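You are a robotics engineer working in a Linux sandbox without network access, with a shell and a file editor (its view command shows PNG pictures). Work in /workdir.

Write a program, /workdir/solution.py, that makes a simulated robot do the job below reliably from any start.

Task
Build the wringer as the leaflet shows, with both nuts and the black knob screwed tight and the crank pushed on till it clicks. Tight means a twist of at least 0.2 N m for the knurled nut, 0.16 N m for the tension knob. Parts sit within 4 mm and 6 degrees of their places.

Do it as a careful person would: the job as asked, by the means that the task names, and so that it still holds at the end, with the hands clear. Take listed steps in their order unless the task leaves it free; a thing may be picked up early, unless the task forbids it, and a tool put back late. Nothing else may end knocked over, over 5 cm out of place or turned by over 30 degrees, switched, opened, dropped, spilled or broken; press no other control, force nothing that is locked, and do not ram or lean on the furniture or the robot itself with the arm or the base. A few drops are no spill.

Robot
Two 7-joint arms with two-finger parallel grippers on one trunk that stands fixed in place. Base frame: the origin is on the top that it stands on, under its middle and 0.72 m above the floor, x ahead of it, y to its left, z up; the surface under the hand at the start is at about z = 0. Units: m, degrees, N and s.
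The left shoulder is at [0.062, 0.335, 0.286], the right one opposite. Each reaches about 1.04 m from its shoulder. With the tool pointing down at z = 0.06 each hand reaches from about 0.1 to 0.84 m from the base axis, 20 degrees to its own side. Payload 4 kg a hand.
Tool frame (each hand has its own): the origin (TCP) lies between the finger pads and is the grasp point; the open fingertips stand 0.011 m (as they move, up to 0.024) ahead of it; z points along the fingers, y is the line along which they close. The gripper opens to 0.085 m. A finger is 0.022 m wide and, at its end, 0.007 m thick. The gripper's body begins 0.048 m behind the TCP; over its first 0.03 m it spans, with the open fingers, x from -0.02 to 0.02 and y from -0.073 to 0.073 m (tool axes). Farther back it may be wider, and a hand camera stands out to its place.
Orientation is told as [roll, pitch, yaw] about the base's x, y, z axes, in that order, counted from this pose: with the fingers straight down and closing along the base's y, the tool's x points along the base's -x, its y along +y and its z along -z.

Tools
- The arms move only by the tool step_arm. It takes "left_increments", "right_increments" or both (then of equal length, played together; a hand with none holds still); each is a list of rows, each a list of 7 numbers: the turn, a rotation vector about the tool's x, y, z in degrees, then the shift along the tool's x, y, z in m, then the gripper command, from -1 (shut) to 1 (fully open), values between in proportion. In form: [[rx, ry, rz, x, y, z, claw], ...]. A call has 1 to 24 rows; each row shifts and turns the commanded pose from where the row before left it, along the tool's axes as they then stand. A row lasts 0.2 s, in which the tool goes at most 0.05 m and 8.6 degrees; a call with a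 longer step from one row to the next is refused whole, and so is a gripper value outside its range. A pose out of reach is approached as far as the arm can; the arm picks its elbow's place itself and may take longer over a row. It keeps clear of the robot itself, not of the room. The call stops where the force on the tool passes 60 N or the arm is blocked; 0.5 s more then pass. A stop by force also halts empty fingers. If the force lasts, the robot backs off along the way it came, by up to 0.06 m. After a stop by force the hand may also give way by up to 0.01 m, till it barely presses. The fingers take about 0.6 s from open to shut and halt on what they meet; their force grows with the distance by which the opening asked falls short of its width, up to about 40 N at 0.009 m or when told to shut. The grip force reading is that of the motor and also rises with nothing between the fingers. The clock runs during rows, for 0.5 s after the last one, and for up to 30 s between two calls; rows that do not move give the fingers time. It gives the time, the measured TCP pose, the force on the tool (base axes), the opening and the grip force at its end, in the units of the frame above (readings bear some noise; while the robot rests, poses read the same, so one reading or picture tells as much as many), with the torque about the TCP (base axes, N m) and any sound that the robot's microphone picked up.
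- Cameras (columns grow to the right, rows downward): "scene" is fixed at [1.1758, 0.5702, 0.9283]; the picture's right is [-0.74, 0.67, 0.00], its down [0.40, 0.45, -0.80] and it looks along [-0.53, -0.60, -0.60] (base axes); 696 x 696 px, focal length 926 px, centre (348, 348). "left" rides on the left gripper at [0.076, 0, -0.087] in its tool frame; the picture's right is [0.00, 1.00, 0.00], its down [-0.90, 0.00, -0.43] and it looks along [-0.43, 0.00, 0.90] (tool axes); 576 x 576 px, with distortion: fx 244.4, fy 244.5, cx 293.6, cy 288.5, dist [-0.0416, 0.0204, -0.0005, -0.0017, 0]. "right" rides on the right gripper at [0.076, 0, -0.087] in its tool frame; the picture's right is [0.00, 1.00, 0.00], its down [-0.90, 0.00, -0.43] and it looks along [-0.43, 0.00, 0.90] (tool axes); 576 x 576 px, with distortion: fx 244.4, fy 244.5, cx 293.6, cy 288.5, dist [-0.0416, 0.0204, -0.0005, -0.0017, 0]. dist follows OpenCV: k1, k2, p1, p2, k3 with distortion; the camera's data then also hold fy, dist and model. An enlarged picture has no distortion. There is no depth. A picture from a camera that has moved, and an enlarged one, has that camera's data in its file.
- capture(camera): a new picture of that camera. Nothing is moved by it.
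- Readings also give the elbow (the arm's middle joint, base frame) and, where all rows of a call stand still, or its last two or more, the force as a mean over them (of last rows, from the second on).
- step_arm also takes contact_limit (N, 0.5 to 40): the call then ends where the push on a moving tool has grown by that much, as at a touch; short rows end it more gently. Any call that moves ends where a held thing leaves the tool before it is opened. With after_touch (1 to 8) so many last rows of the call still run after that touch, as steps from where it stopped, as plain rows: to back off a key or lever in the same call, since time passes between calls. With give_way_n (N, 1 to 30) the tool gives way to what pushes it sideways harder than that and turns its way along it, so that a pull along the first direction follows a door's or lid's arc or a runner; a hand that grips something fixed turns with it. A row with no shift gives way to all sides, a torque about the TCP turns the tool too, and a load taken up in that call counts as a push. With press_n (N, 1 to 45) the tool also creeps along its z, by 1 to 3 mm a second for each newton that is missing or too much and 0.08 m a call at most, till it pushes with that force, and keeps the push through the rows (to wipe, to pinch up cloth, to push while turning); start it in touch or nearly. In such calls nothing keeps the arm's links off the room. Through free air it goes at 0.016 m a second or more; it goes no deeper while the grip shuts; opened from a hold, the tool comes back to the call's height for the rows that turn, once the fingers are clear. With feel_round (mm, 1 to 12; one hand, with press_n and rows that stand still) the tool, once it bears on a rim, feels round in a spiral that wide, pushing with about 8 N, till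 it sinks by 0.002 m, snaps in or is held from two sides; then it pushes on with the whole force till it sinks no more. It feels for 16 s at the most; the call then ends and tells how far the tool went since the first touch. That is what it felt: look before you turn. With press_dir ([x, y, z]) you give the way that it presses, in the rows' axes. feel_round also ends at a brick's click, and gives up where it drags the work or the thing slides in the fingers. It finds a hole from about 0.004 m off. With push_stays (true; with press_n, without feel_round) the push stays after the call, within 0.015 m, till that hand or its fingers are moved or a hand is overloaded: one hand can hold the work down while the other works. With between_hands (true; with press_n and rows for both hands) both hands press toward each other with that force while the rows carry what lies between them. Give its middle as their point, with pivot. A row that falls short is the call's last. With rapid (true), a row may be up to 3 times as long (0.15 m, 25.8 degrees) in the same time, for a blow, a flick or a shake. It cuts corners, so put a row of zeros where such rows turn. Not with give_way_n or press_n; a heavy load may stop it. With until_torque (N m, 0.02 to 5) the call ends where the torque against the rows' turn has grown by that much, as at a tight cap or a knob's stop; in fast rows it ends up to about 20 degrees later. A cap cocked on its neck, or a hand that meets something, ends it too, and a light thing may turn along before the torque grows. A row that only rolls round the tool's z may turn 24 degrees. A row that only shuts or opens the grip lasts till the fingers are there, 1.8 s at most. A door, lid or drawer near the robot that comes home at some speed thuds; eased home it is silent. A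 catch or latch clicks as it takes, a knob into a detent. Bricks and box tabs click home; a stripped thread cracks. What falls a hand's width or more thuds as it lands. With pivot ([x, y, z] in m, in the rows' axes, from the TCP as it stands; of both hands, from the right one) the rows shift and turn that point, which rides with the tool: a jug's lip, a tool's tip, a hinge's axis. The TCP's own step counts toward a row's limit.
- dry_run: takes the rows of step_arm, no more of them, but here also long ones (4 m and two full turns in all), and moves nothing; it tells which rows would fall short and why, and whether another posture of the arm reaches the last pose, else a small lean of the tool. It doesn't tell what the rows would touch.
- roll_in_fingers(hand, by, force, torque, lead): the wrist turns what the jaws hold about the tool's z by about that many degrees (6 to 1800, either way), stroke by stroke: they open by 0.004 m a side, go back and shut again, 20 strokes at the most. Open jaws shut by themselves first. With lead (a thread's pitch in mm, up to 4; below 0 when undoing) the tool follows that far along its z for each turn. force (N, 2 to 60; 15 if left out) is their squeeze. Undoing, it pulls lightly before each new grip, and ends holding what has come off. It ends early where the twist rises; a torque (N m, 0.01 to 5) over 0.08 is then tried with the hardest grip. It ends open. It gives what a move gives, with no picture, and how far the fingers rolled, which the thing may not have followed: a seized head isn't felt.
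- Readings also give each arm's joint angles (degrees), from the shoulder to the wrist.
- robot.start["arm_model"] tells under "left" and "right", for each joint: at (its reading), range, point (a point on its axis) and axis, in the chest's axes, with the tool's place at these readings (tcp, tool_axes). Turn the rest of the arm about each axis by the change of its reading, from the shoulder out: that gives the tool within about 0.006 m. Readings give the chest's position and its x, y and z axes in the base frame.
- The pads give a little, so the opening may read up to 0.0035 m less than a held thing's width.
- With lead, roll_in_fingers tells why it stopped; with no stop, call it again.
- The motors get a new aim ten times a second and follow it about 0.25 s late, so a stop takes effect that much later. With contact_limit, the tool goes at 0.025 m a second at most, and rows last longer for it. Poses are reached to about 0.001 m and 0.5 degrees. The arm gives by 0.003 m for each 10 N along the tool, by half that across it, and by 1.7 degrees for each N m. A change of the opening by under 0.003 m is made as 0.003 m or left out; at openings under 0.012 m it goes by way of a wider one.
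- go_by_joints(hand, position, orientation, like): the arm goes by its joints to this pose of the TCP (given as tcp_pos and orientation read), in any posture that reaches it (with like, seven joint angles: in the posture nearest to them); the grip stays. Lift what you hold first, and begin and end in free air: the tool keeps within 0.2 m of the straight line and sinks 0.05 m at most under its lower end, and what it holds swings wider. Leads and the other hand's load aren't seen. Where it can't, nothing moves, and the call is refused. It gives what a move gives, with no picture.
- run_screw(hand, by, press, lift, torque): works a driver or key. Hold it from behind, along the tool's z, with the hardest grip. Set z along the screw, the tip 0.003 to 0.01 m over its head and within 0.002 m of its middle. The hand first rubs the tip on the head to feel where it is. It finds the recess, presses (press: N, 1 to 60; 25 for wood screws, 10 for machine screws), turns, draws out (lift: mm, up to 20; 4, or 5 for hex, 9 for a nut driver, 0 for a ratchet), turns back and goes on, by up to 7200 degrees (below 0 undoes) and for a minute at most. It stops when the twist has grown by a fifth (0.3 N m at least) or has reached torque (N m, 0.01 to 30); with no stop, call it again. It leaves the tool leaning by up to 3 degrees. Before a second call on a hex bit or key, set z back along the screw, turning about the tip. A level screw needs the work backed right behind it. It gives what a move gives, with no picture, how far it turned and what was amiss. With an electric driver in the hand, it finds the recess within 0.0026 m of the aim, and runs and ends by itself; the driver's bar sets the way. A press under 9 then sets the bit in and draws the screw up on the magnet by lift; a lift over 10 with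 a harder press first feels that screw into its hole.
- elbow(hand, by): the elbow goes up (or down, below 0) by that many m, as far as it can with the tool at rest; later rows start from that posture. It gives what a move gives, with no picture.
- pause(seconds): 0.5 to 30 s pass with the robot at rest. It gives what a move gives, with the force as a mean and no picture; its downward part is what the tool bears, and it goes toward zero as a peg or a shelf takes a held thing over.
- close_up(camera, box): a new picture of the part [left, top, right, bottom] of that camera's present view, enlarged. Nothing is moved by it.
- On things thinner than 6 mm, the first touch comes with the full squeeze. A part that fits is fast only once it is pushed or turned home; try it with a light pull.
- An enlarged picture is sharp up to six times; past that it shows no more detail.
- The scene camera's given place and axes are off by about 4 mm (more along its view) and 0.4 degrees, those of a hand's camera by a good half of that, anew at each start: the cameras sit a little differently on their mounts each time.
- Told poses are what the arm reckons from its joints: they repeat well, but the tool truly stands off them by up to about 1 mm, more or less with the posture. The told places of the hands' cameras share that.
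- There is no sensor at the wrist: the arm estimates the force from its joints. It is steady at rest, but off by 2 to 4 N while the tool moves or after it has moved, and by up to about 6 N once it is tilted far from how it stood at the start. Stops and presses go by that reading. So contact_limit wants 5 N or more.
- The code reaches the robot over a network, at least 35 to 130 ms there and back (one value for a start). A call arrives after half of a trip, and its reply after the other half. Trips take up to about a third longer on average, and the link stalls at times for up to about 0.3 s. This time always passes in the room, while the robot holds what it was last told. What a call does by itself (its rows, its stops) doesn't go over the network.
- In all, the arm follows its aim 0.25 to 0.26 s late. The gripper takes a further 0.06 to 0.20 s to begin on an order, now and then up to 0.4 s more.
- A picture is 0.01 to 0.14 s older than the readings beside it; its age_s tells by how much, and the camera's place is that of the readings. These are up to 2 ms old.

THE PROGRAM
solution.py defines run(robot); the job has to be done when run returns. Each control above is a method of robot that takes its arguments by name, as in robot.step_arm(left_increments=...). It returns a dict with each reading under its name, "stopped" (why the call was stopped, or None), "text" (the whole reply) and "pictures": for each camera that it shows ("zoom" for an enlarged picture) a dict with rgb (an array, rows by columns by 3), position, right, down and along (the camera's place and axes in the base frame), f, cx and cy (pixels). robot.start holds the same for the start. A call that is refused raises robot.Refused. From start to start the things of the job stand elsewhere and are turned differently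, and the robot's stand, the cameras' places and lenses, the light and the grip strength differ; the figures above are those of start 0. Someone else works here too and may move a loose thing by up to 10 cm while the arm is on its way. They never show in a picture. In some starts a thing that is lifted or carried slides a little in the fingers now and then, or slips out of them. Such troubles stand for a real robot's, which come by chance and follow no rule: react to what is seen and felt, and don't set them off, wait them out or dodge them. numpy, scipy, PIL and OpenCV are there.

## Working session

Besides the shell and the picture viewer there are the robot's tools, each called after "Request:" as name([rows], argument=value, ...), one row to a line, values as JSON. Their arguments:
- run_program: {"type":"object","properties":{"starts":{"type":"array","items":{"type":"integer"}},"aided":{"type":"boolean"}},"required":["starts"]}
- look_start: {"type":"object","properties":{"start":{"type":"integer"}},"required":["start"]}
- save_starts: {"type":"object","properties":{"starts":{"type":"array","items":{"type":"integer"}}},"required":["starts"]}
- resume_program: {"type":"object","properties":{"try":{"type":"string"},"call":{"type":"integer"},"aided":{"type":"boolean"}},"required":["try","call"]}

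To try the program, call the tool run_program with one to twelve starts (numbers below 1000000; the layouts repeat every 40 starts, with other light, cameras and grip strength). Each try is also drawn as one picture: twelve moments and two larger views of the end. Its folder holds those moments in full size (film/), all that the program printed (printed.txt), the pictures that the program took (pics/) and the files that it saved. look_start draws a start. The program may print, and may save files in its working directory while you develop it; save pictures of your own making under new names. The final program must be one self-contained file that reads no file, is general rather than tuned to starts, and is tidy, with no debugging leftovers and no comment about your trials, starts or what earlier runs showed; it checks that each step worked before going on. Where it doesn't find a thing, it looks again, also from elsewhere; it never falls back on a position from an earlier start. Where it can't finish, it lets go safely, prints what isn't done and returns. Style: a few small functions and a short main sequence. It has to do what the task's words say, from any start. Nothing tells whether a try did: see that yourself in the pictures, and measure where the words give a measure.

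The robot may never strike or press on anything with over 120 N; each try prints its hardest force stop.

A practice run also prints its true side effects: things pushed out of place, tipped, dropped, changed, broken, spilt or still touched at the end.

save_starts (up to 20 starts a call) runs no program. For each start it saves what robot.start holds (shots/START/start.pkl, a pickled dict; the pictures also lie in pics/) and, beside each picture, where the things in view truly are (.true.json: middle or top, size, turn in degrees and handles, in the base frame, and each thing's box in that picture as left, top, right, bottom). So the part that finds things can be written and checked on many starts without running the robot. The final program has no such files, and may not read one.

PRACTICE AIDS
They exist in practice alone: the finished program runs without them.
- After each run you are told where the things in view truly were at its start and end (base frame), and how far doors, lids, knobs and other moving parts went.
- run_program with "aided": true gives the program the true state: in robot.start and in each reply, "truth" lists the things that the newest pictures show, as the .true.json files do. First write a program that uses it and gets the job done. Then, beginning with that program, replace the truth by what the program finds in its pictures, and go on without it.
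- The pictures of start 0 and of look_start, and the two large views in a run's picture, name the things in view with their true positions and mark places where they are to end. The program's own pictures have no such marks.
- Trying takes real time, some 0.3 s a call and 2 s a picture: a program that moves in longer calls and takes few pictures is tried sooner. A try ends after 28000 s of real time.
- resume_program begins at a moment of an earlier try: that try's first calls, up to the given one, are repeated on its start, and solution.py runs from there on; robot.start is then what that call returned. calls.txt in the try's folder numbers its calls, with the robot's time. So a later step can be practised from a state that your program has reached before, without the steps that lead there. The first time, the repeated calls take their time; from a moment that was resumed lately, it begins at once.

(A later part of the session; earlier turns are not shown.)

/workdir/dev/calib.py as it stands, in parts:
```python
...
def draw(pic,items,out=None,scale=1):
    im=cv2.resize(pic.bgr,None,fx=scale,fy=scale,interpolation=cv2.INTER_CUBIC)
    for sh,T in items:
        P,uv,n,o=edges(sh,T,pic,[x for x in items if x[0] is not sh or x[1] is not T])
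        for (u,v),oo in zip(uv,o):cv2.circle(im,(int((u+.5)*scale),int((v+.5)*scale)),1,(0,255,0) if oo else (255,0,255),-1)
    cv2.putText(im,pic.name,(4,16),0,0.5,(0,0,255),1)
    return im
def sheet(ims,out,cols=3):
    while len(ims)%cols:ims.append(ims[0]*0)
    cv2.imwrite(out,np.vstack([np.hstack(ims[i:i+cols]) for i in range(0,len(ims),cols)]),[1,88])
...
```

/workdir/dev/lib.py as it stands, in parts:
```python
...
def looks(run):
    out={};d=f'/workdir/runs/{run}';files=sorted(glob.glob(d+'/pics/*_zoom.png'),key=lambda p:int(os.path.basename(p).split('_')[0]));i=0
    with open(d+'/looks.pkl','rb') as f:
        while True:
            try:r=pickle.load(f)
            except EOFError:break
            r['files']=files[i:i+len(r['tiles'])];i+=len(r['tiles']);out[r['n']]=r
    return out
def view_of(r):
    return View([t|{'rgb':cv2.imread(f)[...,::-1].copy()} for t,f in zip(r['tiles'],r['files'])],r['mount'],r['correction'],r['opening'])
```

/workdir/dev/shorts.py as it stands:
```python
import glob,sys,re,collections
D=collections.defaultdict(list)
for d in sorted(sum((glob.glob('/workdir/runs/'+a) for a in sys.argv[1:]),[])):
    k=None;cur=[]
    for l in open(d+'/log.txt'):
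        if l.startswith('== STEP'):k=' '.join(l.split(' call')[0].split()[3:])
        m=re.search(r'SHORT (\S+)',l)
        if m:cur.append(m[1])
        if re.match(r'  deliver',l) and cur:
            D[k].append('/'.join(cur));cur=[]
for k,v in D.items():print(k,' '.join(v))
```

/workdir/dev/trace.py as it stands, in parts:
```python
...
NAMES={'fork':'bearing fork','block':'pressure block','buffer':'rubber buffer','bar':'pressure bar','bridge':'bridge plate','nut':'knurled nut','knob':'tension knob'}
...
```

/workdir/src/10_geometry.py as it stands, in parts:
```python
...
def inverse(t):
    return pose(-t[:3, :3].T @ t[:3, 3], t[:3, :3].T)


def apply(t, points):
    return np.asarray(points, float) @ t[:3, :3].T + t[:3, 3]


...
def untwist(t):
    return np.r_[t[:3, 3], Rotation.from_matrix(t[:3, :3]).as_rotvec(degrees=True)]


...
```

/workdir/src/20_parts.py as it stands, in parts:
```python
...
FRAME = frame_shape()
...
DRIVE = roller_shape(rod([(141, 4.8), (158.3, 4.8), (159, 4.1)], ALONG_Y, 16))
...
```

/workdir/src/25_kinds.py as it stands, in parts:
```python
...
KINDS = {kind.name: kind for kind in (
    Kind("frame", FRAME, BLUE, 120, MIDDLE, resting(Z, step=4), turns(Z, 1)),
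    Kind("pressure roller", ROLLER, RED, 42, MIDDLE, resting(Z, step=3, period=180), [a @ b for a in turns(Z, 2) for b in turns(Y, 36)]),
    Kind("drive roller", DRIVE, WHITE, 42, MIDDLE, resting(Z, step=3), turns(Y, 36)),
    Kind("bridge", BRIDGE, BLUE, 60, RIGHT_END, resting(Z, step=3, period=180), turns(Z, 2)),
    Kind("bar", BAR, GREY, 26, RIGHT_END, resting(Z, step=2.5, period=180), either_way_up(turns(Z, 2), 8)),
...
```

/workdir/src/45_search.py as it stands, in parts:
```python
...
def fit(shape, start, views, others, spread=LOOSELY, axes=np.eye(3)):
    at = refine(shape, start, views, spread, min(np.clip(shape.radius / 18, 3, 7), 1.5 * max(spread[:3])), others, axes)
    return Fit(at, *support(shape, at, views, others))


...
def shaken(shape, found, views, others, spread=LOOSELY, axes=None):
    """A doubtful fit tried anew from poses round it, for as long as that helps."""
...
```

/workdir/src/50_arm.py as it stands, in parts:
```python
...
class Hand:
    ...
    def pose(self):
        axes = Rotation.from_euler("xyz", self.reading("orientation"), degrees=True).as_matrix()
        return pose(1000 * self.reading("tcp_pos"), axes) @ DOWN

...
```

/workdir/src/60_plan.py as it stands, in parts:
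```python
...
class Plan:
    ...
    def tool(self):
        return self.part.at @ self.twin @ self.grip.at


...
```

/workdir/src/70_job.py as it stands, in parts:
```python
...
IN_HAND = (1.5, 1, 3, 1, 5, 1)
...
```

View /tmp/m.jpg

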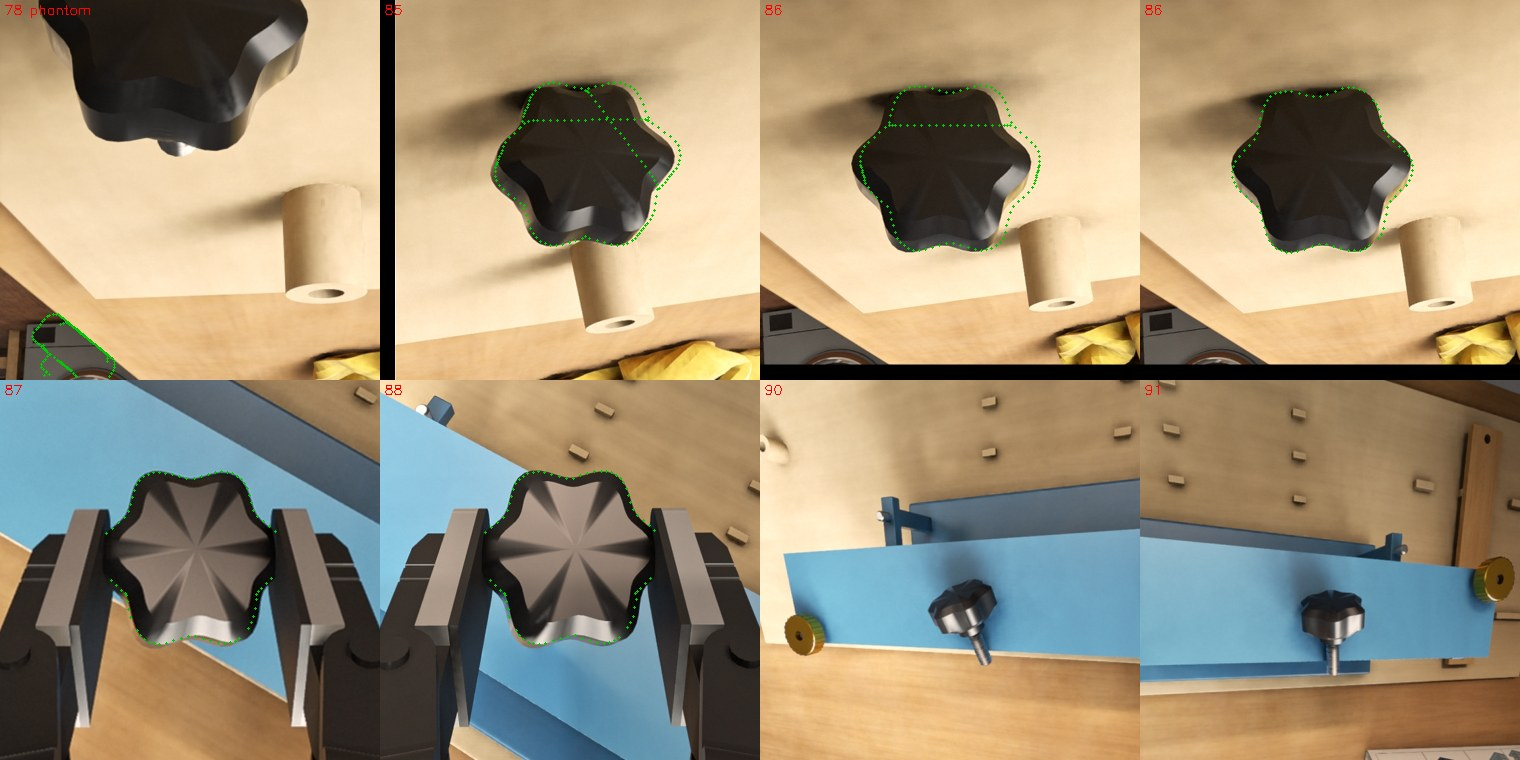

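```bash
cd /workdir && python3 - <<'EOF'
import glob,re,numpy as np,collections
G=collections.defaultdict(list);B=[]
for d in sorted(glob.glob('runs/019_*')+glob.glob('runs/020_*')):
    for l in open(d+'/log.txt'):
        m=re.match(r'  find \(\S+\) (.+?) (\d\.\d\d)/(\d+) \[(.*?)\].* err\[(.*?)\] tilt (\S+)/(\S+)',l)
        if m:
            s,a=float(m[2]),float(m[3]);e=np.linalg.norm([float(x) for x in m[5].split()]);mer=(s-.35)*a**.5
            if e<8:G[m[1]].append((s,mer))
            elif s>0.42:B.append(f"{d[5:]} {m[1]} {s}/{a:.0f} merit {mer:.1f} err {e:.0f} at [{m[4]}]")
for k,v in G.items():v=np.array(v);print(k,len(v),'share',np.sort(v[:,0])[:4],'merit',np.sort(v[:,1])[:4].round(1))
print(len(B));print('\n'.join([b for b in B if not b.startswith('020_start25 knob')][:30]));print('\n'.join([b for b in B if b.startswith('020_start25 knob')][:6]))
EOF
grep -h -B4 'refused' runs/020_start{0,25}/log.txt | cut -c1-220 | head -14; python3 dev/shorts.py '020_*'
```

```text
pressure roller 19 share [0.55 0.64 0.64 0.72] merit [1.6 2.3 2.3 2.9]
drive roller 20 share [0.58 0.64 0.66 0.7 ] merit [1.9 2.4 2.5 2.9]
bridge 21 share [0.5  0.53 0.69 0.74] merit [1.2 1.4 2.7 3.1]
bar 19 share [0.62 0.67 0.7  0.7 ] merit [2.  2.3 2.5 2.5]
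feed board 20 share [0.57 0.69 0.7  0.74] merit [1.6 2.5 2.6 2.9]
drip pan 22 share [0.48 0.52 0.56 0.58] merit [1.  1.2 1.5 1.8]
crank 21 share [0.71 0.71 0.73 0.73] merit [2.6 2.6 2.7 2.7]
fork 43 share [0.73 0.77 0.8  0.81] merit [2.9 3.4 3.6 3.7]
knob 30 share [0.47 0.52 0.56 0.57] merit [1.  1.5 1.7 1.8]
block 40 share [0.6  0.69 0.7  0.74] merit [2.  2.6 2.7 2.9]
buffer 64 share [0.76 0.77 0.79 0.81] merit [2.7 2.8 2.9 2.9]
nut 42 share [0.62 0.63 0.66 0.68] merit [1.8 1.8 1.9 2. ]
18
019_start12 pressure roller 0.44/63 merit 0.7 err 30 at [ 612.3 -409.5   30.3]
019_start34 bridge 0.51/62 merit 1.3 err 9 at [ 354.7 -719.2    0.7]
019_start36 bridge 0.5/62 merit 1.2 err 10 at [ 535.  -705.6    3.1]
020_start12 pressure roller 0.46/64 merit 0.9 err 16 at [ 610.9 -395.4   33.6]
020_start19 bar 0.48/44 merit 0.9 err 256 at [ 210.4 -671.8    5.5]
020_start19 bar 0.59/37 merit 1.5 err 28 at [ 407.4 -544.    16.8]
020_start25 knob 0.49/25 merit 0.7 err 256 at [686.2 180.8  55. ]
020_start25 knob 0.46/62 merit 0.9 err 346 at [ 161.  -497.7   51.3]
020_start25 knob 0.76/20 merit 1.8 err 169 at [ 354.2 -338.3   77.3]
020_start25 knob 0.57/5 merit 0.5 err 208 at [ 430.4 -194.1   52.3]
020_start25 knob 0.43/26 merit 0.4 err 250 at [ 454.8 -147.     3.2]
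020_start25 knob 0.57/17 merit 0.9 err 358 at [ 423.1 -595.2   13.6]
  sight (0.2s) held change (tool axes) [-0.   0.2 -0.9] [0. 0. 0.] seated [ 351.4 -313.3  103.1] [179.9   0.6 -89.5] err[ -0.8 -16.2   3.3] tilt 0.2/89
   [133] 188.2 step_ r {'right_increments': 3, 'contact_limit': 8} p[ 351.4 -314.   219.3] o[0.4, -0.8, 90.4] F[0.2, -0.3, -2.9] w41.6 j[  3   4   1 120  -1  56 -91]   
   [134] 193.8 step_ r {'right_increments': 24, 'contact_limit': 8} p[ 351.1 -312.1  154.4] o[-0.1, -0.5, 90.7] F[-0.4, 0.2, -2.1] w41.6 j[  3  11   1 127  -1  42 -91] STOP stopped in row 24 (right hand): the force on th
   [135] 198.8 step_ r {'right_increments': 4, 'press_n': 12, 'feel_round': 3} p[ 350.2 -315.5  134.8] o[0.4, -9.6, 90.3] F[0.2, -1.0, -1.3] w41.6 j[ -8  15  -1 128 -15  39 -71] STOP stopped in row 4 (right hand): it san
  slide_in MISHAP: the robot refused (row 1 steps farther than a row can; nothing moved)
  deliver MISHAP: the robot refused (row 1 steps farther than a row can; nothing moved)
--
  sight (0.2s) held change (tool axes) [-0.8  0.2 -0.9] [-0.1 -1.9  0.3] seated [ 401.4 -262.6  100.3] [179.9  -7.9 -88.6] err[ -1.3 -16.3   4.2] tilt 2.7/79
   [159] 271.2 step_ r {'right_increments': 3, 'contact_limit': 8} p[ 402.  -262.5  217.5] o[0.2, 7.9, 91.4] F[0.8, 0.4, -4.3] w41.6 j[  26   13   10  110    6   59 -108]   
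   [160] 276.5 step_ r {'right_increments': 24, 'contact_limit': 8} p[ 401.  -263.6  154.9] o[0.2, 8.7, 90.9] F[-1.3, 0.4, -3.9] w41.6 j[  26   19   11  116    7   48 -110] STOP stopped in row 23 (right hand): the force 
   [161] 282.8 step_ r {'right_increments': 4, 'press_n': 12, 'feel_round': 3} p[ 399.7 -265.   134.5] o[0.0, -0.9, 90.3] F[-0.8, -0.9, -2.2] w41.6 j[ 15  19   7 120  -5  41 -95] STOP stopped in row 4 (right hand): it sa
  slide_in MISHAP: the robot refused (row 1 steps farther than a row can; nothing moved)
  deliver MISHAP: the robot refused (row 1 steps farther than a row can; nothing moved)
drip pan -0.7 -0.7 -0.7 -0.3 -1.3 -1.2 -1.4 -0.7 -0.9 -1.3
fork -0.4 0.2 -1.0 0.2 -0.8 -0.1 0.3 0.0 -0.6 0.4 -0.9 -0.2 0.2 0.8 -0.7 0.8 -0.1 0.5 0.2 0.2 -0.8 -0.2 -0.3 -0.4
drive roller 0.1 0.4 0.2 1.2 1.4 2.5 32.1/33.7 0.7 0.5 0.2 2.7 0.8 2.5
pressure roller -0.4 -0.5 1.0 1.9 2.2 -0.1 0.6 2.3 -0.0 2.7
block 0.5 -1.2 0.0 0.6 0.2 0.3 0.9 -0.5 -0.4 0.1 0.2 -0.1 -0.4 1.1 0.5 -0.0 -0.9 -0.6 0.3 0.3 0.1 0.8 -0.0 0.1 0.1 -0.2 -0.3
buffer -1.6 -3.0 -1.4 10.2/0.6 -2.4 -1.0 0.6 -1.4 -2.3 -1.5 -0.8 -1.2 -0.6 -1.1 1.0 -1.0 -1.2 -1.5 -2.1 0.9 -3.4 -1.5 -1.2 -2.7 -2.6
bar 1.0 1.0 1.2 4.6/1.0 1.3 0.4 2.4 0.7 0.9 0.6
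bridge 0.9 1.2 1.4 0.1 0.6 1.2 0.5 0.1 -1.4 -0.2
nut -0.8 -1.4 -0.4 -1.2 0.2 -0.5 -0.9 -1.5 -0.9 -1.3 -0.3 1.1 -1.6 -1.4 -1.5 -1.7 -1.5 -1.2 0.3 -1.4 -1.0 -0.3
knob -1.1 -3.0 0.4 -0.9 -1.1 -8.7 -2.6 -5.2 -0.3 0.8 -1.0
feed board 2.6 1.7 1.6 0.3 1.3 1.3 1.2 -2.2
crank 12.8/13.6/16.5/17.0 -2.3 -0.2 -2.1 0.4 -0.3 0.3 0.6 -1.7 0.2 0.6 -3.5
```

```bash
cd /workdir && grep 'track_frame\|== STEP' runs/020_start1/log.txt | cut -c1-90 | awk '/STEP/{s=$3" "$4;next}{print s,$3,$4,$5,$6,$7,$NF}' | tail -12; grep -v '^   look' runs/020_start1/log.txt | sed -n '/== STEP 15/,$p' | tail -19 | cut -c1-200
```

```text
7 buffer 0.73/17 [ 300.9 -280.5 0.2] -0.1]
8 buffer 0.70/16 [ 300.1 -280.3 -0. -0.1]
8 buffer 0.59/15 [ 300.5 -280.2 0.1] -0.1]
8 buffer 0.62/16 [ 300.3 -280.2 0. -0.1]
9 bar 0.74/33 [ 300.4 -280.1 0.2] -0.1]
10 bridge 0.00/1 [ 300.4 -280.1 0.2] -0.1]
11 nut 0.70/21 [ 300.3 -281. -0.3] 0.1]
12 nut 0.64/20 [ 300.2 -279.8 0.2] -0.2]
13 knob 0.65/25 [ 300.7 -280.1 0.3] -0.1]
13 knob 0.59/41 [ 292.7 -273.8 -0.6] -1.7]
14 feed 0.43/13 [ 292.7 -273.8 -0.6] -1.7]
15 crank 0.65/19 [ 292. -272.5 0.2] -1.8]
  is_seated (0.2s) 
   [504] 1380.6 step_ r [24] p[ 292.5 -265.6  289.8] o[5.6, 4.2, 142.0] F[0.0, -1.5, 1.1] w77.5 j[ 36  -6  11 116   8  73 -65]   
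   [505] 1383.6 step_ r [12] p[ 290.8 -336.6  264. ] o[0.0, 0.4, 88.3] F[1.2, -1.8, 2.3] w77.5 j[ 24  -9  22 122   4  66 -96]   
   [506] 1385.5 step_ r {'right_increments': 4, 'contact_limit': 8} p[ 289.7 -337.5  230.7] o[0.1, -0.3, 88.3] F[0.0, -1.0, 2.2] w77.5 j[ 23  -6  24 127   3  58 -93]   
   [507] 1386.8 step_ r {'right_increments': 4, 'contact_limit': 8} p[ 290.1 -337.3  218. ] o[-0.3, 0.1, 87.8] F[-0.5, -1.5, 2.0] w77.5 j[ 23  -5  23 129   3  55 -94]   
   [508] 1388.4 step_ r [1] p[ 290.6 -337.5  218.3] o[-0.4, 0.2, 87.9] F[2.0, 0.1, 1.9] w60.0 j[ 23  -5  23 129   3  55 -94]   
   [509] 1394.4 step_ l [22] p[297.9 -51.7 102.9] o[-1.8, -45.1, -89.5] F[-2.1, -0.5, 1.2] w0.0 j[  22   36  -15  135 -116   33   -8]   
   [510] 1396.8 step_ l {'left_increments': 8, 'contact_limit': 8} p[297.6 -81.3 103.5] o[-2.3, -44.5, -88.6] F[0.7, -0.7, 1.5] w0.0 j[  26   37  -16  132 -119   29  -12] STOP stopped in row 8 (left h
   [511] 1398.9 step_ l {'left_increments': 8, 'press_n': 15} p[297.8 -82.6 103.4] o[-2.0, -44.5, -89.0] F[0.1, 14.9, 5.2] w0.0 j[  26   37  -16  131 -119   29  -12]   
   [512] 1401.0 step_ l {'left_increments': 8, 'press_n': 25} p[298.1 -83.9 103.9] o[-2.0, -44.2, -88.8] F[-0.9, 26.1, 10.3] w0.0 j[  26   36  -17  131 -119   28  -12]  HEARD snap 
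   [513] 1402.4 step_ l [4] p[297.7 -64.2 103. ] o[-1.3, -45.6, -89.8] F[0.4, 0.0, 1.0] w0.0 j[  24   37  -14  134 -119   33   -8]   
   [514] 1403.5 step_ r [1] p[ 290.6 -337.7  218.3] o[-0.2, 0.3, 88.1] F[-0.4, -1.5, 1.9] w85.3 j[ 23  -5  23 129   3  55 -93]   
   [515] 1404.9 step_ r [4] p[ 290.4 -337.7  278.3] o[-0.3, 0.3, 88.1] F[-0.5, -0.6, 1.8] w85.3 j[ 23 -10  21 121   4  69 -96]   
  push_crank (0.3s) 
   [516] 1410.2 step_ l [23] p[301.6 519.5 379.7] o[0.0, -0.5, -179.9] F[1.0, -1.4, 0.8] w0.0 j[-9 -2 28 95  1 87 37]   
   [517] 1412.2 go_by l {} p[300.2 520.  380.4] o[-0.3, -0.1, -179.9] F[-0.9, -0.5, 0.9] w0.0 j[-31  -1   8  94   0  87  38]   
   [518] 1416.2 step_ r [17] p[ 479.3 -449.9  399.4] o[0.0, 0.0, 179.8] F[0.6, -0.2, 0.6] w85.3 j[  6  18  34  70 -10  95  25]   
   [519] 1418.4 go_by r {} p[ 480.2 -450.   400. ] o[-0.1, -0.1, 179.8] F[0.4, -0.2, 0.8] w85.3 j[-16  17   0  69   0  94  16]   
END wall 3057 cpu 63
```

```bash
cd /workdir && grep -v '^   look' runs/020_start1/log.txt | sed -n '/== STEP 13/,/== STEP 14/p' | tail -24 | cut -c1-290; echo; grep -v '^   look' runs/020_start0/log.txt | sed -n '/== STEP 2/,/== STEP 3/p' | sed -n '1,28p' | cut -c1-250 | grep -v 'step_ r \[[0-9]*\] '
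```

```text
   [429] 1089.5 step_ r [1] p[ 289.5 -274.7  247.1] o[0.7, 32.2, -151.0] F[1.5, -1.2, 3.1] w45.6 j[-49 -28 -16 145 -45  55  88]   
   [430] 1091.6 step_ r {'right_increments': 5, 'contact_limit': 15} p[ 270.8 -285.   281.2] o[0.8, 32.3, -150.9] F[3.0, -1.1, 2.2] w46.0 j[-49 -33  -8 140 -38  66  85]   
   [431] 1092.4 step_ r [1] p[ 270.3 -285.   306.1] o[0.8, 32.2, -150.9] F[0.3, -0.9, 2.4] w46.0 j[-48 -35  -7 136 -36  70  81]   
  deliver (0.1s) 
   [433] 1095.6 step_ r [13] p[ 244.5 -333.1  349.3] o[-22.6, -0.3, 178.1] F[1.3, -0.3, 2.4] w46.0 j[-57 -12 -17 113 -21  94  40]   
   [435] 1099.1 step_ r [12] p[ 222.9 -231.5  339. ] o[23.1, 8.8, -176.4] F[1.4, -1.9, 2.4] w45.6 j[-52 -47 -50 112 -14  88   9]   
   [436] 1102.0 elbow r [0.3] p[ 222.7 -231.5  338.9] o[23.0, 8.9, -176.0] F[1.5, -1.3, 3.6] w46.0 j[ -4 -14 -51 112  12  86 -45]   right hand out of reach, approached as far as the arm can: row 1
  track_frame (1.5s) 0.59/41 [ 292.7 -273.8   -0.6] [-0.  -0.  -1.7]
    shaken 0.55->0.66/58
  seen_near (2.6s) knob 0.66/58 OFF 0.8 vs seat [0.5 1.  0.2] [ 0.9 -1.6 21.5] err[-0.1 -1.2  0.1] tilt 1.8/0
  is_seated (2.6s) 
   [438] 1107.1 step_ r [9] p[ 292.5 -273.8  297.5] o[0.1, 0.2, 177.7] F[-0.1, -0.3, 1.6] w51.6 j[ -8  -8 -18 116  -3  72 -11]   
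   [439] 1108.9 step_ r {'right_increments': 4, 'contact_limit': 8} p[ 292.8 -274.   264.2] o[0.1, 0.2, 177.7] F[1.1, -1.7, 2.6] w51.6 j[ -8  -6 -19 120  -2  66 -12]   
   [440] 1110.3 step_ r {'right_increments': 4, 'contact_limit': 8} p[ 292.4 -273.3  251.9] o[-0.3, -0.2, 177.7] F[0.9, -1.2, 1.4] w51.6 j[ -8  -5 -19 122  -2  63 -12]   
   [441] 1111.9 step_ r [1] p[ 292.4 -272.9  252.1] o[-0.4, -0.2, 177.7] F[1.2, 0.3, 1.9] w34.4 j[ -8  -5 -18 122  -2  63 -12]   
   [442] 1175.9 roll_ r {'by': 1800, 'lead': 1.25, 'torque': 0.32} p[ 292.7 -273.   248.3] o[0.1, 0.0, 37.9] F[1.3, -0.4, 1.8] w51.2 j[ -10   -5  -21  122   -2   62 -152]   fingers rolled: 860.0 | strokes: 6
   [443] 1235.8 roll_ r {'by': 1800, 'lead': 1.25, 'torque': 0.32} p[ 292.7 -273.   244.7] o[-0.7, -0.6, 37.7] F[-0.1, -1.4, 0.8] w50.8 j[  -7   -5  -19  124   -2   61 -153]   fingers rolled: 720.0 | strokes: 5
   [444] 1301.1 roll_ r {'by': 1800, 'lead': 1.25, 'torque': 0.32} p[ 293.2 -272.4  242.4] o[0.6, 0.1, -130.2] F[0.2, -1.8, 0.4] w50.4 j[  8  -5  -5 124   0  60  36] STOP the twist at the wrist rose to the torque asked for  fingers rolled: 578.0 | strokes: 6
   [445] 1312.9 roll_ r {'by': 1800, 'lead': 1.25, 'torque': 0.32} p[ 293.2 -272.5  242.5] o[0.6, 0.1, -134.3] F[0.2, -1.4, 1.0] w51.2 j[  8  -5  -6 124   0  60  32] STOP the twist at the wrist rose to the torque asked for  fingers rolled: 2.0 | strokes: 2
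   [446] 1313.7 step_ r [1] p[ 293.2 -272.5  242.5] o[0.6, 0.1, -134.3] F[0.2, -1.5, 1.1] w51.2 j[  8  -5  -6 124   0  60  32]   
   [447] 1314.6 step_ r [2] p[ 292.1 -273.   292.6] o[0.6, 0.2, -134.3] F[0.2, 1.0, -0.7] w51.2 j[  8  -8  -5 117   0  71  33]   
  seen_near (0.1s) knob 0.75/28 OFF 1.2 vs seat [-0.1 -0.7 -0.7] [-1.   0.9 22.6] err[-0.4 -0.7 -1.4] tilt 1.4/0
  screw_down (0.4s) 
== STEP 14 feed board call 448 wall 2841 cpu 59

== STEP 2 fork call 87 wall 228 cpu 27
  choose (0.1s) fork cost 0.5 seats True w 22 open 39 lean 5/5 part [ 341.6 -118.     9. ] [ -0.    0.  164.6] goal [  0. 125.  79.] [0. 0. 0.]
    shaken 0.90->0.90/66
  inspect (0.5s) [ 340.8 -118.4    8.1] [  0.   -0.  -15.1] err[-0.2  0.6 -0.9] tilt 0.0/0
  choose (0.1s) fork cost 0.5 seats True w 22 open 39 lean 5/5 part [ 340.8 -118.4    8.1] [  0.   -0.  -15.1] goal [  0. 125.  79.] [0. 0. 0.]
   [93] 133.3 step_ r {'right_increments': 6, 'contact_limit': 8} p[ 343.5 -119.2   96.1] o[0.1, -4.9, 164.8] F[0.7, 0.4, 0.0] w39.2 j[ 20  28 -17 118   7  39 -57]   
   [94] 134.7 step_ r {'right_increments': 4, 'contact_limit': 8} p[ 342.9 -118.9   83.9] o[0.1, -4.9, 164.9] F[0.6, 0.0, 0.0] w39.2 j[ 21  30 -17 118   8  36 -57]   
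  take (0.0s) held-vs-plan [-0.4  0.1  0.1] [ 0.1 -0.2 -0.1]
    shaken 0.59->0.88/26
  track_frame (0.0s) 0.63/15 [ 349.9 -329.4   -0.1] [-0. -0. -0.]
  sight (0.1s) held change (tool axes) [ 1.3 -0.   4.2] [-0.1  2.  -0. ] seated [ 353.  -204.4  158.9] [180.    6.8  -0.1] err[ 0.2  0.1 -0.3] tilt 1.8/2
   [100] 144.5 step_ r {'right_increments': 2, 'contact_limit': 8} p[ 353.4 -203.8  285.2] o[0.1, -6.5, 180.0] F[0.3, 0.3, 0.0] w22.0 j[  7   9 -16 102   0  76 -23]   
   [101] 149.9 step_ r {'right_increments': 24, 'contact_limit': 8} p[ 353.  -204.5  213.2] o[-0.2, -6.9, -180.0] F[0.3, -0.2, 0.2] w22.0 j[  8  14 -16 111   1  62 -23]   
   [102] 154.5 step_ r {'right_increments': 20, 'contact_limit': 8} p[ 353.2 -204.8  159.1] o[-0.2, -7.0, -180.0] F[-1.0, 0.4, 0.3] w22.0 j[  9  19 -15 116   2  52 -24] STOP stopped in row 20 (right hand): the force on the tool changed by as much as 
  slide_in (0.0s) SHORT 0.2 off [ 0.2 -0.4  0.2]
   [104] 158.1 step_ r {'right_increments': 5, 'contact_limit': 15} p[ 359.1 -205.2  199.5] o[-0.2, -6.9, -180.0] F[-0.7, 1.3, -0.8] w30.1 j[  8  15 -15 112   1  60 -23]   
  deliver (0.2s) 
  seen_near (0.1s) fork 0.90/25 OFF 0.5 vs seat [0.3 0.5 0.1] [ 0.2 -0.  -0.2] err[0.3 1.  0. ] tilt 0.2/0
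  is_seated (0.1s) 
```

```bash
cd /workdir && grep -v '^   look' runs/020_start1/log.txt | sed -n '/== STEP 13/,/== STEP 14/p' | head -22 | tail -12 | cut -c1-270; echo; grep -v '^   look' runs/020_start0/log.txt | sed -n '/== STEP 3/,/== STEP 4/p' | grep -v 'step_ r \[[0-9]*\] \|shaken\|track_fr' | cut -c1-200 | head -30; python3 - <<'EOF'
exec(open('/workdir/dev/lib.py').read())
ims=[]
for run in('020_start0','020_start25'):
    L=looks(run);n=[n for n,r in L.items() if r['tag']=='sight' and r['load'][0]=='drive roller']
    for k in n[:2]:
        r=L[k];v=view_of(r);ims.append(draw(v,[(DRIVE,v.tool@r['load'][1]),(FRAME,r['state']['frame'])],f'{run} {k}',size=750))
sheet(ims[:2],cols=2)
EOF
```

```text
   [421] 1070.8 step_ r [1] p[519.8  33.5  39. ] o[15.2, -34.8, 126.5] F[1.9, -0.5, 1.8] w35.6 j[ 21  72  -9  43 -20  89 -69]   
   [422] 1072.1 step_ r [3] p[519.3  33.8  64.3] o[15.2, -34.8, 126.4] F[0.5, -0.7, 0.8] w35.6 j[ 21  70  -9  43 -21  90 -70]   
  take (0.0s) held-vs-plan [-0.5  0.3 -0.2] [ 0.3  0.3 -0. ]
   [423] 1077.5 step_ r [24] p[ 292.3 -283.8  308.1] o[0.5, 29.8, -150.4] F[1.2, -1.1, 3.6] w35.6 j[ -3 -29   6 133 -19  53  47]   
   [424] 1078.6 step_ r [3] p[ 291.8 -284.6  288.5] o[0.4, 29.7, -149.9] F[1.5, -0.7, 3.3] w35.6 j[ -2 -28   7 137 -19  49  49]   
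    shaken 0.93->0.93/21
  track_frame (0.0s) 0.65/25 [ 300.7 -280.1    0.3] [ 0.  -0.  -0.1]
  sight (0.1s) held change (tool axes) [-0.6 -0.2 -0.3] [-0.2 -1.7 -0.8] seated [ 293.3 -284.6  250.2] [-179.6  -31.4   29. ] err[-0.5  1.2 -0.2] tilt 1.8/5
   [426] 1079.9 step_ r {'right_increments': 2, 'contact_limit': 8} p[ 293.7 -284.1  273. ] o[-0.6, 31.6, -151.2] F[0.9, -1.5, 0.3] w35.2 j[  0 -28  10 140 -22  44  52]   
   [427] 1081.5 step_ r {'right_increments': 9, 'contact_limit': 8} p[ 293.4 -284.6  266.3] o[-0.5, 31.1, -151.1] F[1.9, -0.5, 2.6] w35.2 j[  0 -27  10 141 -22  43  52] STOP stopped in row 5 (right hand): the force on the tool changed by as much as was asked; the   
   [428] 1088.6 step_ r {'right_increments': 4, 'press_n': 12, 'feel_round': 3} p[ 289.5 -274.8  247.2] o[0.7, 32.2, -151.0] F[2.1, -1.1, 3.7] w34.4 j[-49 -28 -16 145 -45  55  88] STOP stopped in row 4 (right hand): it sank and bears again, or is held from two sides; th
  slide_in (0.0s) SHORT -3.0 off [-3.8  9.8 -3. ]

== STEP 3 drive roller call 106 wall 293 cpu 28
  choose (0.1s) drive roller cost 0.8 seats True w 42 open 59 lean 0/0 part [ 491.  -328.6   29.8] [-151.3   90.  -151.3] goal [-0. -0. 94.] [0. 0. 0.]
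  inspect (0.6s) [ 491.  -329.4   30. ] [-178.5   77.3 -178.4] err[-0.   0.6 -0.1] tilt 102.7/90
  choose (0.1s) drive roller cost 0.8 seats True w 42 open 59 lean 3/0 part [ 491.  -329.4   30. ] [-178.5   77.3 -178.4] goal [-0. -0. 94.] [0. 0. 0.]
   [118] 172.5 step_ r {'right_increments': 6, 'contact_limit': 8} p[ 492.  -328.9   54.1] o[2.8, 0.6, 89.8] F[0.2, -0.2, -0.5] w59.2 j[  2  38   3 105  -2  39 -89]   
   [119] 173.9 step_ r {'right_increments': 4, 'contact_limit': 8} p[ 491.8 -329.    42.3] o[2.8, -0.1, 90.3] F[0.6, 0.4, -0.5] w59.2 j[  2  40   2 106  -2  38 -87]   
  take (0.0s) held-vs-plan [0.3 0.  0.2] [0.1 0.1 0.3]
  sight (0.4s) held change (tool axes) [16.6  0.7 -2.8] [0.  0.4 0. ] seated [ 351.3 -312.7  104.2] [179.9   0.6 -89.6] err[ -0.4 -15.9   2. ] tilt 0.2/89
   [128] 186.5 step_ r {'right_increments': 2, 'contact_limit': 8} p[ 351.  -312.4  237.3] o[0.0, -0.4, 90.4] F[-0.7, -0.2, -4.3] w42.0 j[  3   3   1 118  -1  60 -92]   
  sight (0.2s) held change (tool axes) [-0.   0.2 -0.9] [0. 0. 0.] seated [ 351.4 -313.3  103.1] [179.9   0.6 -89.5] err[ -0.8 -16.2   3.3] tilt 0.2/89
   [133] 188.2 step_ r {'right_increments': 3, 'contact_limit': 8} p[ 351.4 -314.   219.3] o[0.4, -0.8, 90.4] F[0.2, -0.3, -2.9] w41.6 j[  3   4   1 120  -1  56 -91]   
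   [134] 193.8 step_ r {'right_increments': 24, 'contact_limit': 8} p[ 351.1 -312.1  154.4] o[-0.1, -0.5, 90.7] F[-0.4, 0.2, -2.1] w41.6 j[  3  11   1 127  -1  42 -91] STOP stopped in row 24 (right ha
   [135] 198.8 step_ r {'right_increments': 4, 'press_n': 12, 'feel_round': 3} p[ 350.2 -315.5  134.8] o[0.4, -9.6, 90.3] F[0.2, -1.0, -1.3] w41.6 j[ -8  15  -1 128 -15  39 -71] STOP stopped in row 4 
  slide_in MISHAP: the robot refused (row 1 steps farther than a row can; nothing moved)
  deliver MISHAP: the robot refused (row 1 steps farther than a row can; nothing moved)
  sight (0.3s) held change (tool axes) [ 8.  -0.9  8. ] [-0.  -0.5 -0.4] seated [409.7  35.3  46.9] [179.9   0.1  90. ] err[-0.7 22.1  0.2] tilt 0.3/90
   [142] 208.3 step_ r {'right_increments': 2, 'contact_limit': 8} p[409.3  35.   68.1] o[0.1, -0.4, -89.9] F[0.0, 0.9, -4.0] w41.6 j[ 28  47 -31  91  30  51  20]   
  sight (0.2s) held change (tool axes) [0. 0. 0.] [0. 0. 0.] seated [409.7  35.3  46.9] [179.9   0.1  90. ] err[-0.7 21.7 -0.9] tilt 0.3/90
   [147] 209.8 step_ r {'right_increments': 2, 'contact_limit': 8} p[410.5  35.4  53. ] o[0.0, 0.3, -89.9] F[0.7, -0.1, -3.9] w41.6 j[ 28  48 -31  92  31  48  19]   
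   [148] 211.5 step_ r {'right_increments': 4, 'contact_limit': 8} p[409.6  35.3  47. ] o[0.0, 0.1, -89.8] F[0.3, -1.0, -2.9] w41.6 j[ 28  49 -30  93  31  47  19] STOP stopped in row 4 (right hand): t
  slide_in (0.0s) SHORT 0.1 off [-0.1 -0.   0.1]
   [150] 214.6 step_ r {'right_increments': 5, 'contact_limit': 15} p[408.9  35.7  87.6] o[0.4, -0.3, -89.8] F[0.0, -0.2, -0.6] w50.4 j[ 27  45 -32  91  29  52  20]   
  deliver (0.6s) 
  put_aside (0.6s) 
  choose (0.0s) drive roller cost 0.5 seats True w 42 open 59 lean 0/0 part [409.5  60.2  30.2] [  -0.2   -0.1 -179.8] goal [ 0.  0. 94.] [0. 0. 0.]
  inspect (1.2s) [409.3  38.6  29.2] [  -0.2   16.9 -179.8] err[-0.7  0.6 -0.9] tilt 16.9/90
  choose (0.1s) drive roller cost 0.6 seats True w 42 open 59 lean 3/0 part [409.3  38.6  29.2] [  -0.2   16.9 -179.8] goal [ 0.  0. 94.] [0. 0. 0.]
   [163] 226.2 step_ r {'right_increments': 6, 'contact_limit': 8} p[410.6  38.1  53.3] o[-2.9, 0.2, -89.8] F[1.3, -0.2, 0.3] w59.2 j[ 27  50 -31  89  27  51  23]   
   [164] 227.6 step_ r {'right_increments': 4, 'contact_limit': 8} p[410.7  38.3  42.1] o[-3.3, -0.2, -89.8] F[1.6, -0.6, 1.2] w59.2 j[ 27  51 -31  89  28  50  23]   
  take (0.0s) held-vs-plan [ 0.2 -0.1  0.5] [-0.3  0.4  0. ]
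```

View /tmp/m.jpg

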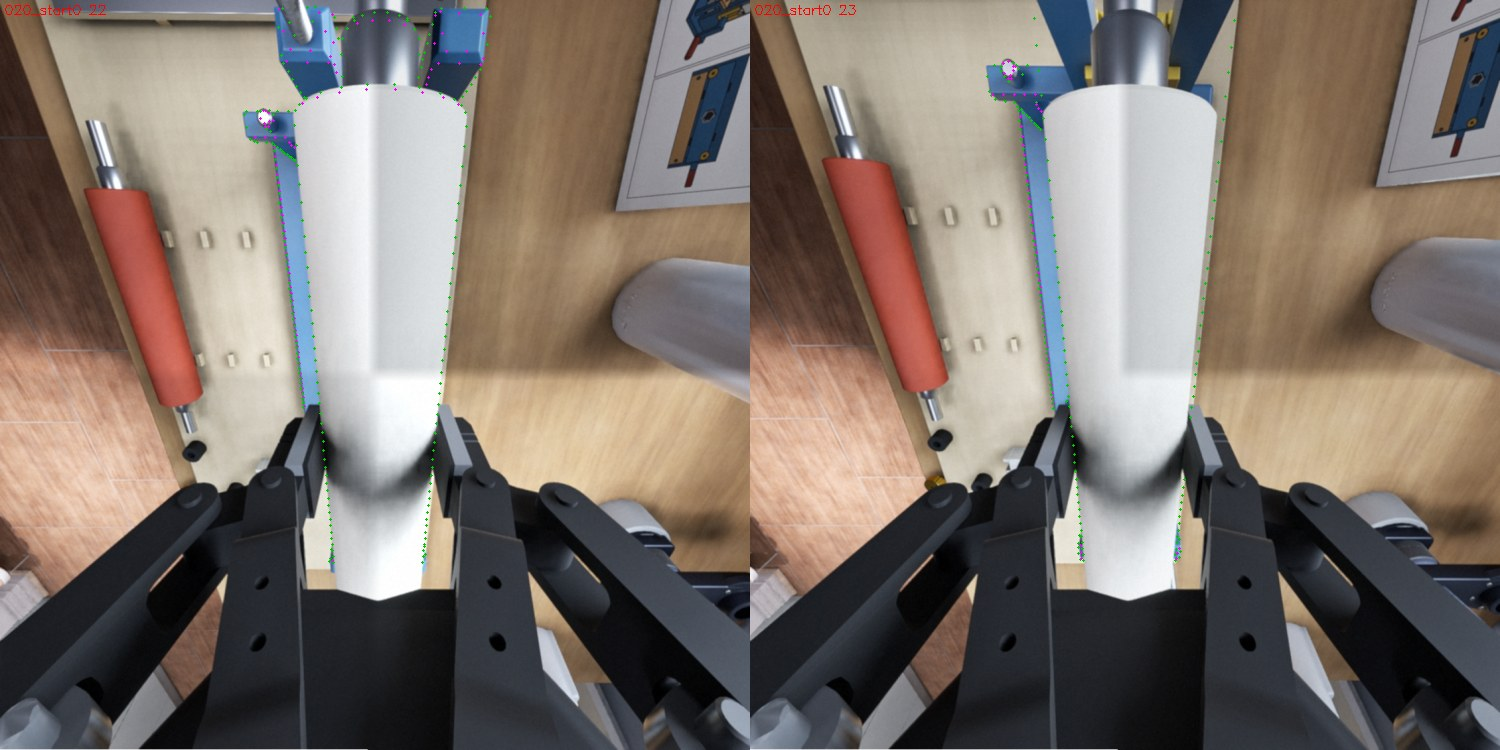

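```bash
cd /workdir && cat > dev/t_sight.py <<'EOF'
exec(open('/workdir/dev/lib.py').read())
def one(d):
    run=os.path.basename(d);L=looks(run);out=[]
    for n,r in L.items():
        if r['tag']!='sight' or L[n-1]['tag']=='sight':continue
        v=view_of(r);k=KINDS[r['load'][0]];sh=k.shape;axes=v.tool[:3,:3];at=v.tool@r['load'][1]
        tr=[x for x in r['truth'] if x['name']==NAMES.get(k.name,k.name)]
        if not tr:continue
        c=min((np.array(x['centre'])*1000 for x in tr),key=lambda c:np.linalg.norm(c-apply(at,sh.middle)))
        f=fit(sh,at,[v],[],IN_HAND,axes);g=shaken(sh,f,[v],[],(8,1,8,1,12,1),axes)
        e=lambda a:(apply(a,sh.middle)-c)@axes
        out.append((run,n,k.name,e(at),f,e(f.at),g,e(g.at),untwist(inverse(pose(axes=axes))@f.at@inverse(at)@pose(axes=axes))[4],untwist(inverse(pose(axes=axes))@g.at@inverse(at)@pose(axes=axes))[4]))
    return [(a,b,c,d,(f.share,f.amount,f.merit),ef,(g.share,g.amount,g.merit),eg,r1,r2) for a,b,c,d,f,ef,g,eg,r1,r2 in out]
import multiprocessing as mp
R=sum(mp.Pool(2).map(one,sorted(sum((glob.glob('/workdir/runs/'+a) for a in sys.argv[1:]),[])),1),[])
pickle.dump(R,open('/tmp/sights.pkl','wb'))
for run,n,k,e0,f,ef,g,eg,r1,r2 in sorted(R,key=lambda r:r[2]):
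    if f!=g:print(f'{run[2:]:>10} #{n:<3} {k[:8]:8} prior{e0[[0,2]]} fit {f[0]:.2f}/{f[1]:.0f} {ef[[0,2]]} {r1:.0f}  shaken {g[0]:.2f}/{g[1]:.0f} {eg[[0,2]]} {r2:.0f} gain {g[2]-f[2]:.2f} x{g[0]*g[1]/f[0]/f[1]:.2f}')
EOF
timeout 570 python3 dev/t_sight.py '020_*' '019_start[35]' 019_start36 019_start0
```

```text
 0_start25 #61  bar      prior[-1.4 -0.9] fit 0.66/18 [-1.5 -3.3] -0  shaken 0.86/18 [-0.9 -0.6] -1 gain 0.88 x1.33
 0_start29 #37  block    prior[-0.4 -9.6] fit 0.38/29 [-3.  -3.4] -1  shaken 0.86/33 [-0.7  0.7] -6 gain 2.78 x2.59
 0_start12 #57  bridge   prior[-0.7  0.9] fit 0.62/19 [-0.5  0.8] 0  shaken 0.75/19 [-0.6 -0.2] 0 gain 0.56 x1.21
  9_start3 #45  buffer   prior[ 0.3 -1.4] fit 0.61/15 [-0.7  1.2] 1  shaken 0.64/15 [-2.6  3.6] -0 gain 0.13 x1.06
 9_start36 #44  buffer   prior[ 0.  -0.8] fit 0.66/13 [-1.2  1.4] 0  shaken 0.72/13 [-4.1  5.5] 1 gain 0.23 x1.10
  9_start5 #48  buffer   prior[-0.3 -0.2] fit 0.61/15 [-2.   2.4] -0  shaken 0.64/15 [-4.7  5.7] -1 gain 0.10 x1.04
  9_start5 #84  crank    prior[-0.4  1.3] fit 0.67/29 [ 0.6 -0.2] -1  shaken 0.74/30 [0.9 4.2] -1 gain 0.35 x1.10
  0_start0 #95  crank    prior[ 0.2 -1.2] fit 0.69/30 [ 0.2 -0.6] -3  shaken 0.74/30 [0.7 4. ] -4 gain 0.24 x1.06
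  0_start4 #94  crank    prior[-1.3  0.2] fit 0.68/30 [ 0.1 -0.3] -1  shaken 0.73/30 [0.4 4.8] -1 gain 0.26 x1.06
 0_start12 #10  drip pan prior[ 0.  -6.3] fit 0.37/19 [-0.1 -8.9] 0  shaken 0.76/20 [-0.3  0.1] 0 gain 1.74 x2.13
  0_start0 #22  drive ro prior[-1.   0.7] fit 0.65/20 [-1.5 -2.3] 0  shaken 0.84/13 [15.5 -2.1] 0 gain 0.43 x0.85
 0_start25 #22  drive ro prior[-0.1  0.6] fit 0.69/20 [-0.5 -2.3] 0  shaken 0.74/18 [ 9.  -2.8] 0 gain 0.13 x0.96
  0_start0 #18  fork     prior[-0.9 -3.9] fit 0.59/26 [-1.3 -2.7] 1  shaken 0.88/26 [0.4 0.3] 2 gain 1.47 x1.50
 0_start25 #87  knob     prior[3.4 3.6] fit 0.69/22 [2.1 3. ] -6  shaken 0.73/22 [-2.3  3.6] -19 gain 0.17 x1.05
 0_start30 #67  knob     prior[1.7 2.2] fit 0.53/33 [-0.4  2.4] -5  shaken 0.55/34 [-3.   5.9] 1 gain 0.17 x1.10
  9_start3 #29  pressure prior[ 0.3 -1.2] fit 0.68/21 [-0.6 -2.6] 1  shaken 0.76/20 [-0.9 -4.1] 0 gain 0.36 x1.09
```

```bash
cd /workdir && grep -v '^   look' runs/020_start0/log.txt | sed -n '/== STEP 15/,$p' | grep -v 'step_ r \[[0-9]*\] \|track_fr' | cut -c1-190 | head -24
```

```text
== STEP 15 crank call 549 wall 2843 cpu 66
  choose (0.1s) crank cost 4.1 seats True w 21 open 38 lean 25/25 part [311.9 -84.1  78.2] [0.  0.  0.8] goal [  0. 142.  94.] [0. 0. 0.]
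    shaken 0.78->0.78/56
  inspect (0.2s) [311.  -84.5  77.3] [0.  0.  0.8] err[-0.6  0.2 -0.9] tilt 0.0/90
  choose (0.1s) crank cost 4.1 seats True w 21 open 38 lean 25/25 part [311.  -84.5  77.3] [0.  0.  0.8] goal [  0. 142.  94.] [0. 0. 0.]
   [555] 1375.8 step_ r {'right_increments': 6, 'contact_limit': 8} p[310.1 -59.8 100.9] o[0.3, -24.8, -88.9] F[0.3, 0.3, -1.0] w38.1 j[ 41  42 -28  99  31  70   8]   
   [556] 1377.2 step_ r {'right_increments': 4, 'contact_limit': 8} p[310.3 -65.9  90.2] o[-0.5, -24.9, -89.0] F[0.9, -0.3, -0.6] w38.1 j[ 40  43 -27 100  31  68   8]   
  take (0.0s) held-vs-plan [ 0.3 -0.1 -0. ] [-0.4 -0.1  0.1]
    shaken 0.69->0.74/30
  tip_offset (0.0s) 0.62/12 [-1.   0.  -0.1]
  sight (0.3s) held change (tool axes) [0.5 0.  5.2] [ 1.  -3.8  0. ] seated [ 348.6 -169.8  110.3] [179.5  21.1  89.9] err[ 0.4 -0.8 -4. ] tilt 3.9/93
   [564] 1384.0 step_ r {'right_increments': 3, 'contact_limit': 8} p[ 348.6 -146.8  110.2] o[0.2, -21.2, -89.9] F[0.8, 0.5, -1.5] w20.6 j[ 26  35 -28 110  33  61  16]   
   [565] 1385.8 step_ r {'right_increments': 9, 'contact_limit': 8} p[ 348.7 -153.6  109.7] o[0.7, -20.8, -90.2] F[1.3, 0.4, -1.4] w20.6 j[ 25  34 -28 111  33  60  16] STOP stopped in row 6 
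   [566] 1403.0 step_ r {'right_increments': 4, 'press_n': 12, 'feel_round': 3} p[ 348.  -156.8  108.4] o[-0.6, -20.3, -89.7] F[-0.9, 10.1, -2.9] w20.6 j[ 24  34 -28 111  32  60  18]   the r
   [567] 1404.4 step_ r {'right_increments': 6, 'contact_limit': 12} p[ 348.9 -157.   109.6] o[0.4, -19.9, -89.7] F[0.4, 2.3, -0.8] w20.6 j[ 25  33 -28 112  33  59  18] STOP stopped in row 5
  slide_in (0.1s) SHORT 12.8 off [ 0.3 12.8 -0.7]
    shaken 0.39->0.70/28
  tip_offset (0.0s) 0.52/10 [-0.4  0.  -0.1]
  sight (0.5s) held change (tool axes) [-0.8 -0.1 -0.1] [ -0.5 -13.8   0.1] seated [ 349.6 -179.6  103.5] [-180.     7.3   89.9] err[ 0.2  1.4 -0.4] tilt 14.1/99
   [573] 1407.3 step_ r {'right_increments': 2, 'contact_limit': 8} p[ 350.2 -140.6  104.1] o[0.2, -7.2, -90.5] F[0.5, -0.4, -0.1] w20.6 j[ 15  30 -31 117  29  46  24]   
    shaken 0.70->0.70/29
  tip_offset (0.0s) 0.75/15 [0.2 0.  0.1]
  sight (0.3s) held change (tool axes) [-0.7  0.  -0.4] [-0.   4.2  0. ] seated [ 350.3 -176.3  105.5] [-180.    11.5   89.7] err[-0.3  0.6  0.8] tilt 4.4/85
   [578] 1408.8 step_ r {'right_increments': 2, 'contact_limit': 8} p[ 350.3 -153.1  104.9] o[-0.2, -11.4, -90.1] F[-0.1, 0.0, -1.1] w20.6 j[ 17  30 -30 116  30  50  23]   
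```

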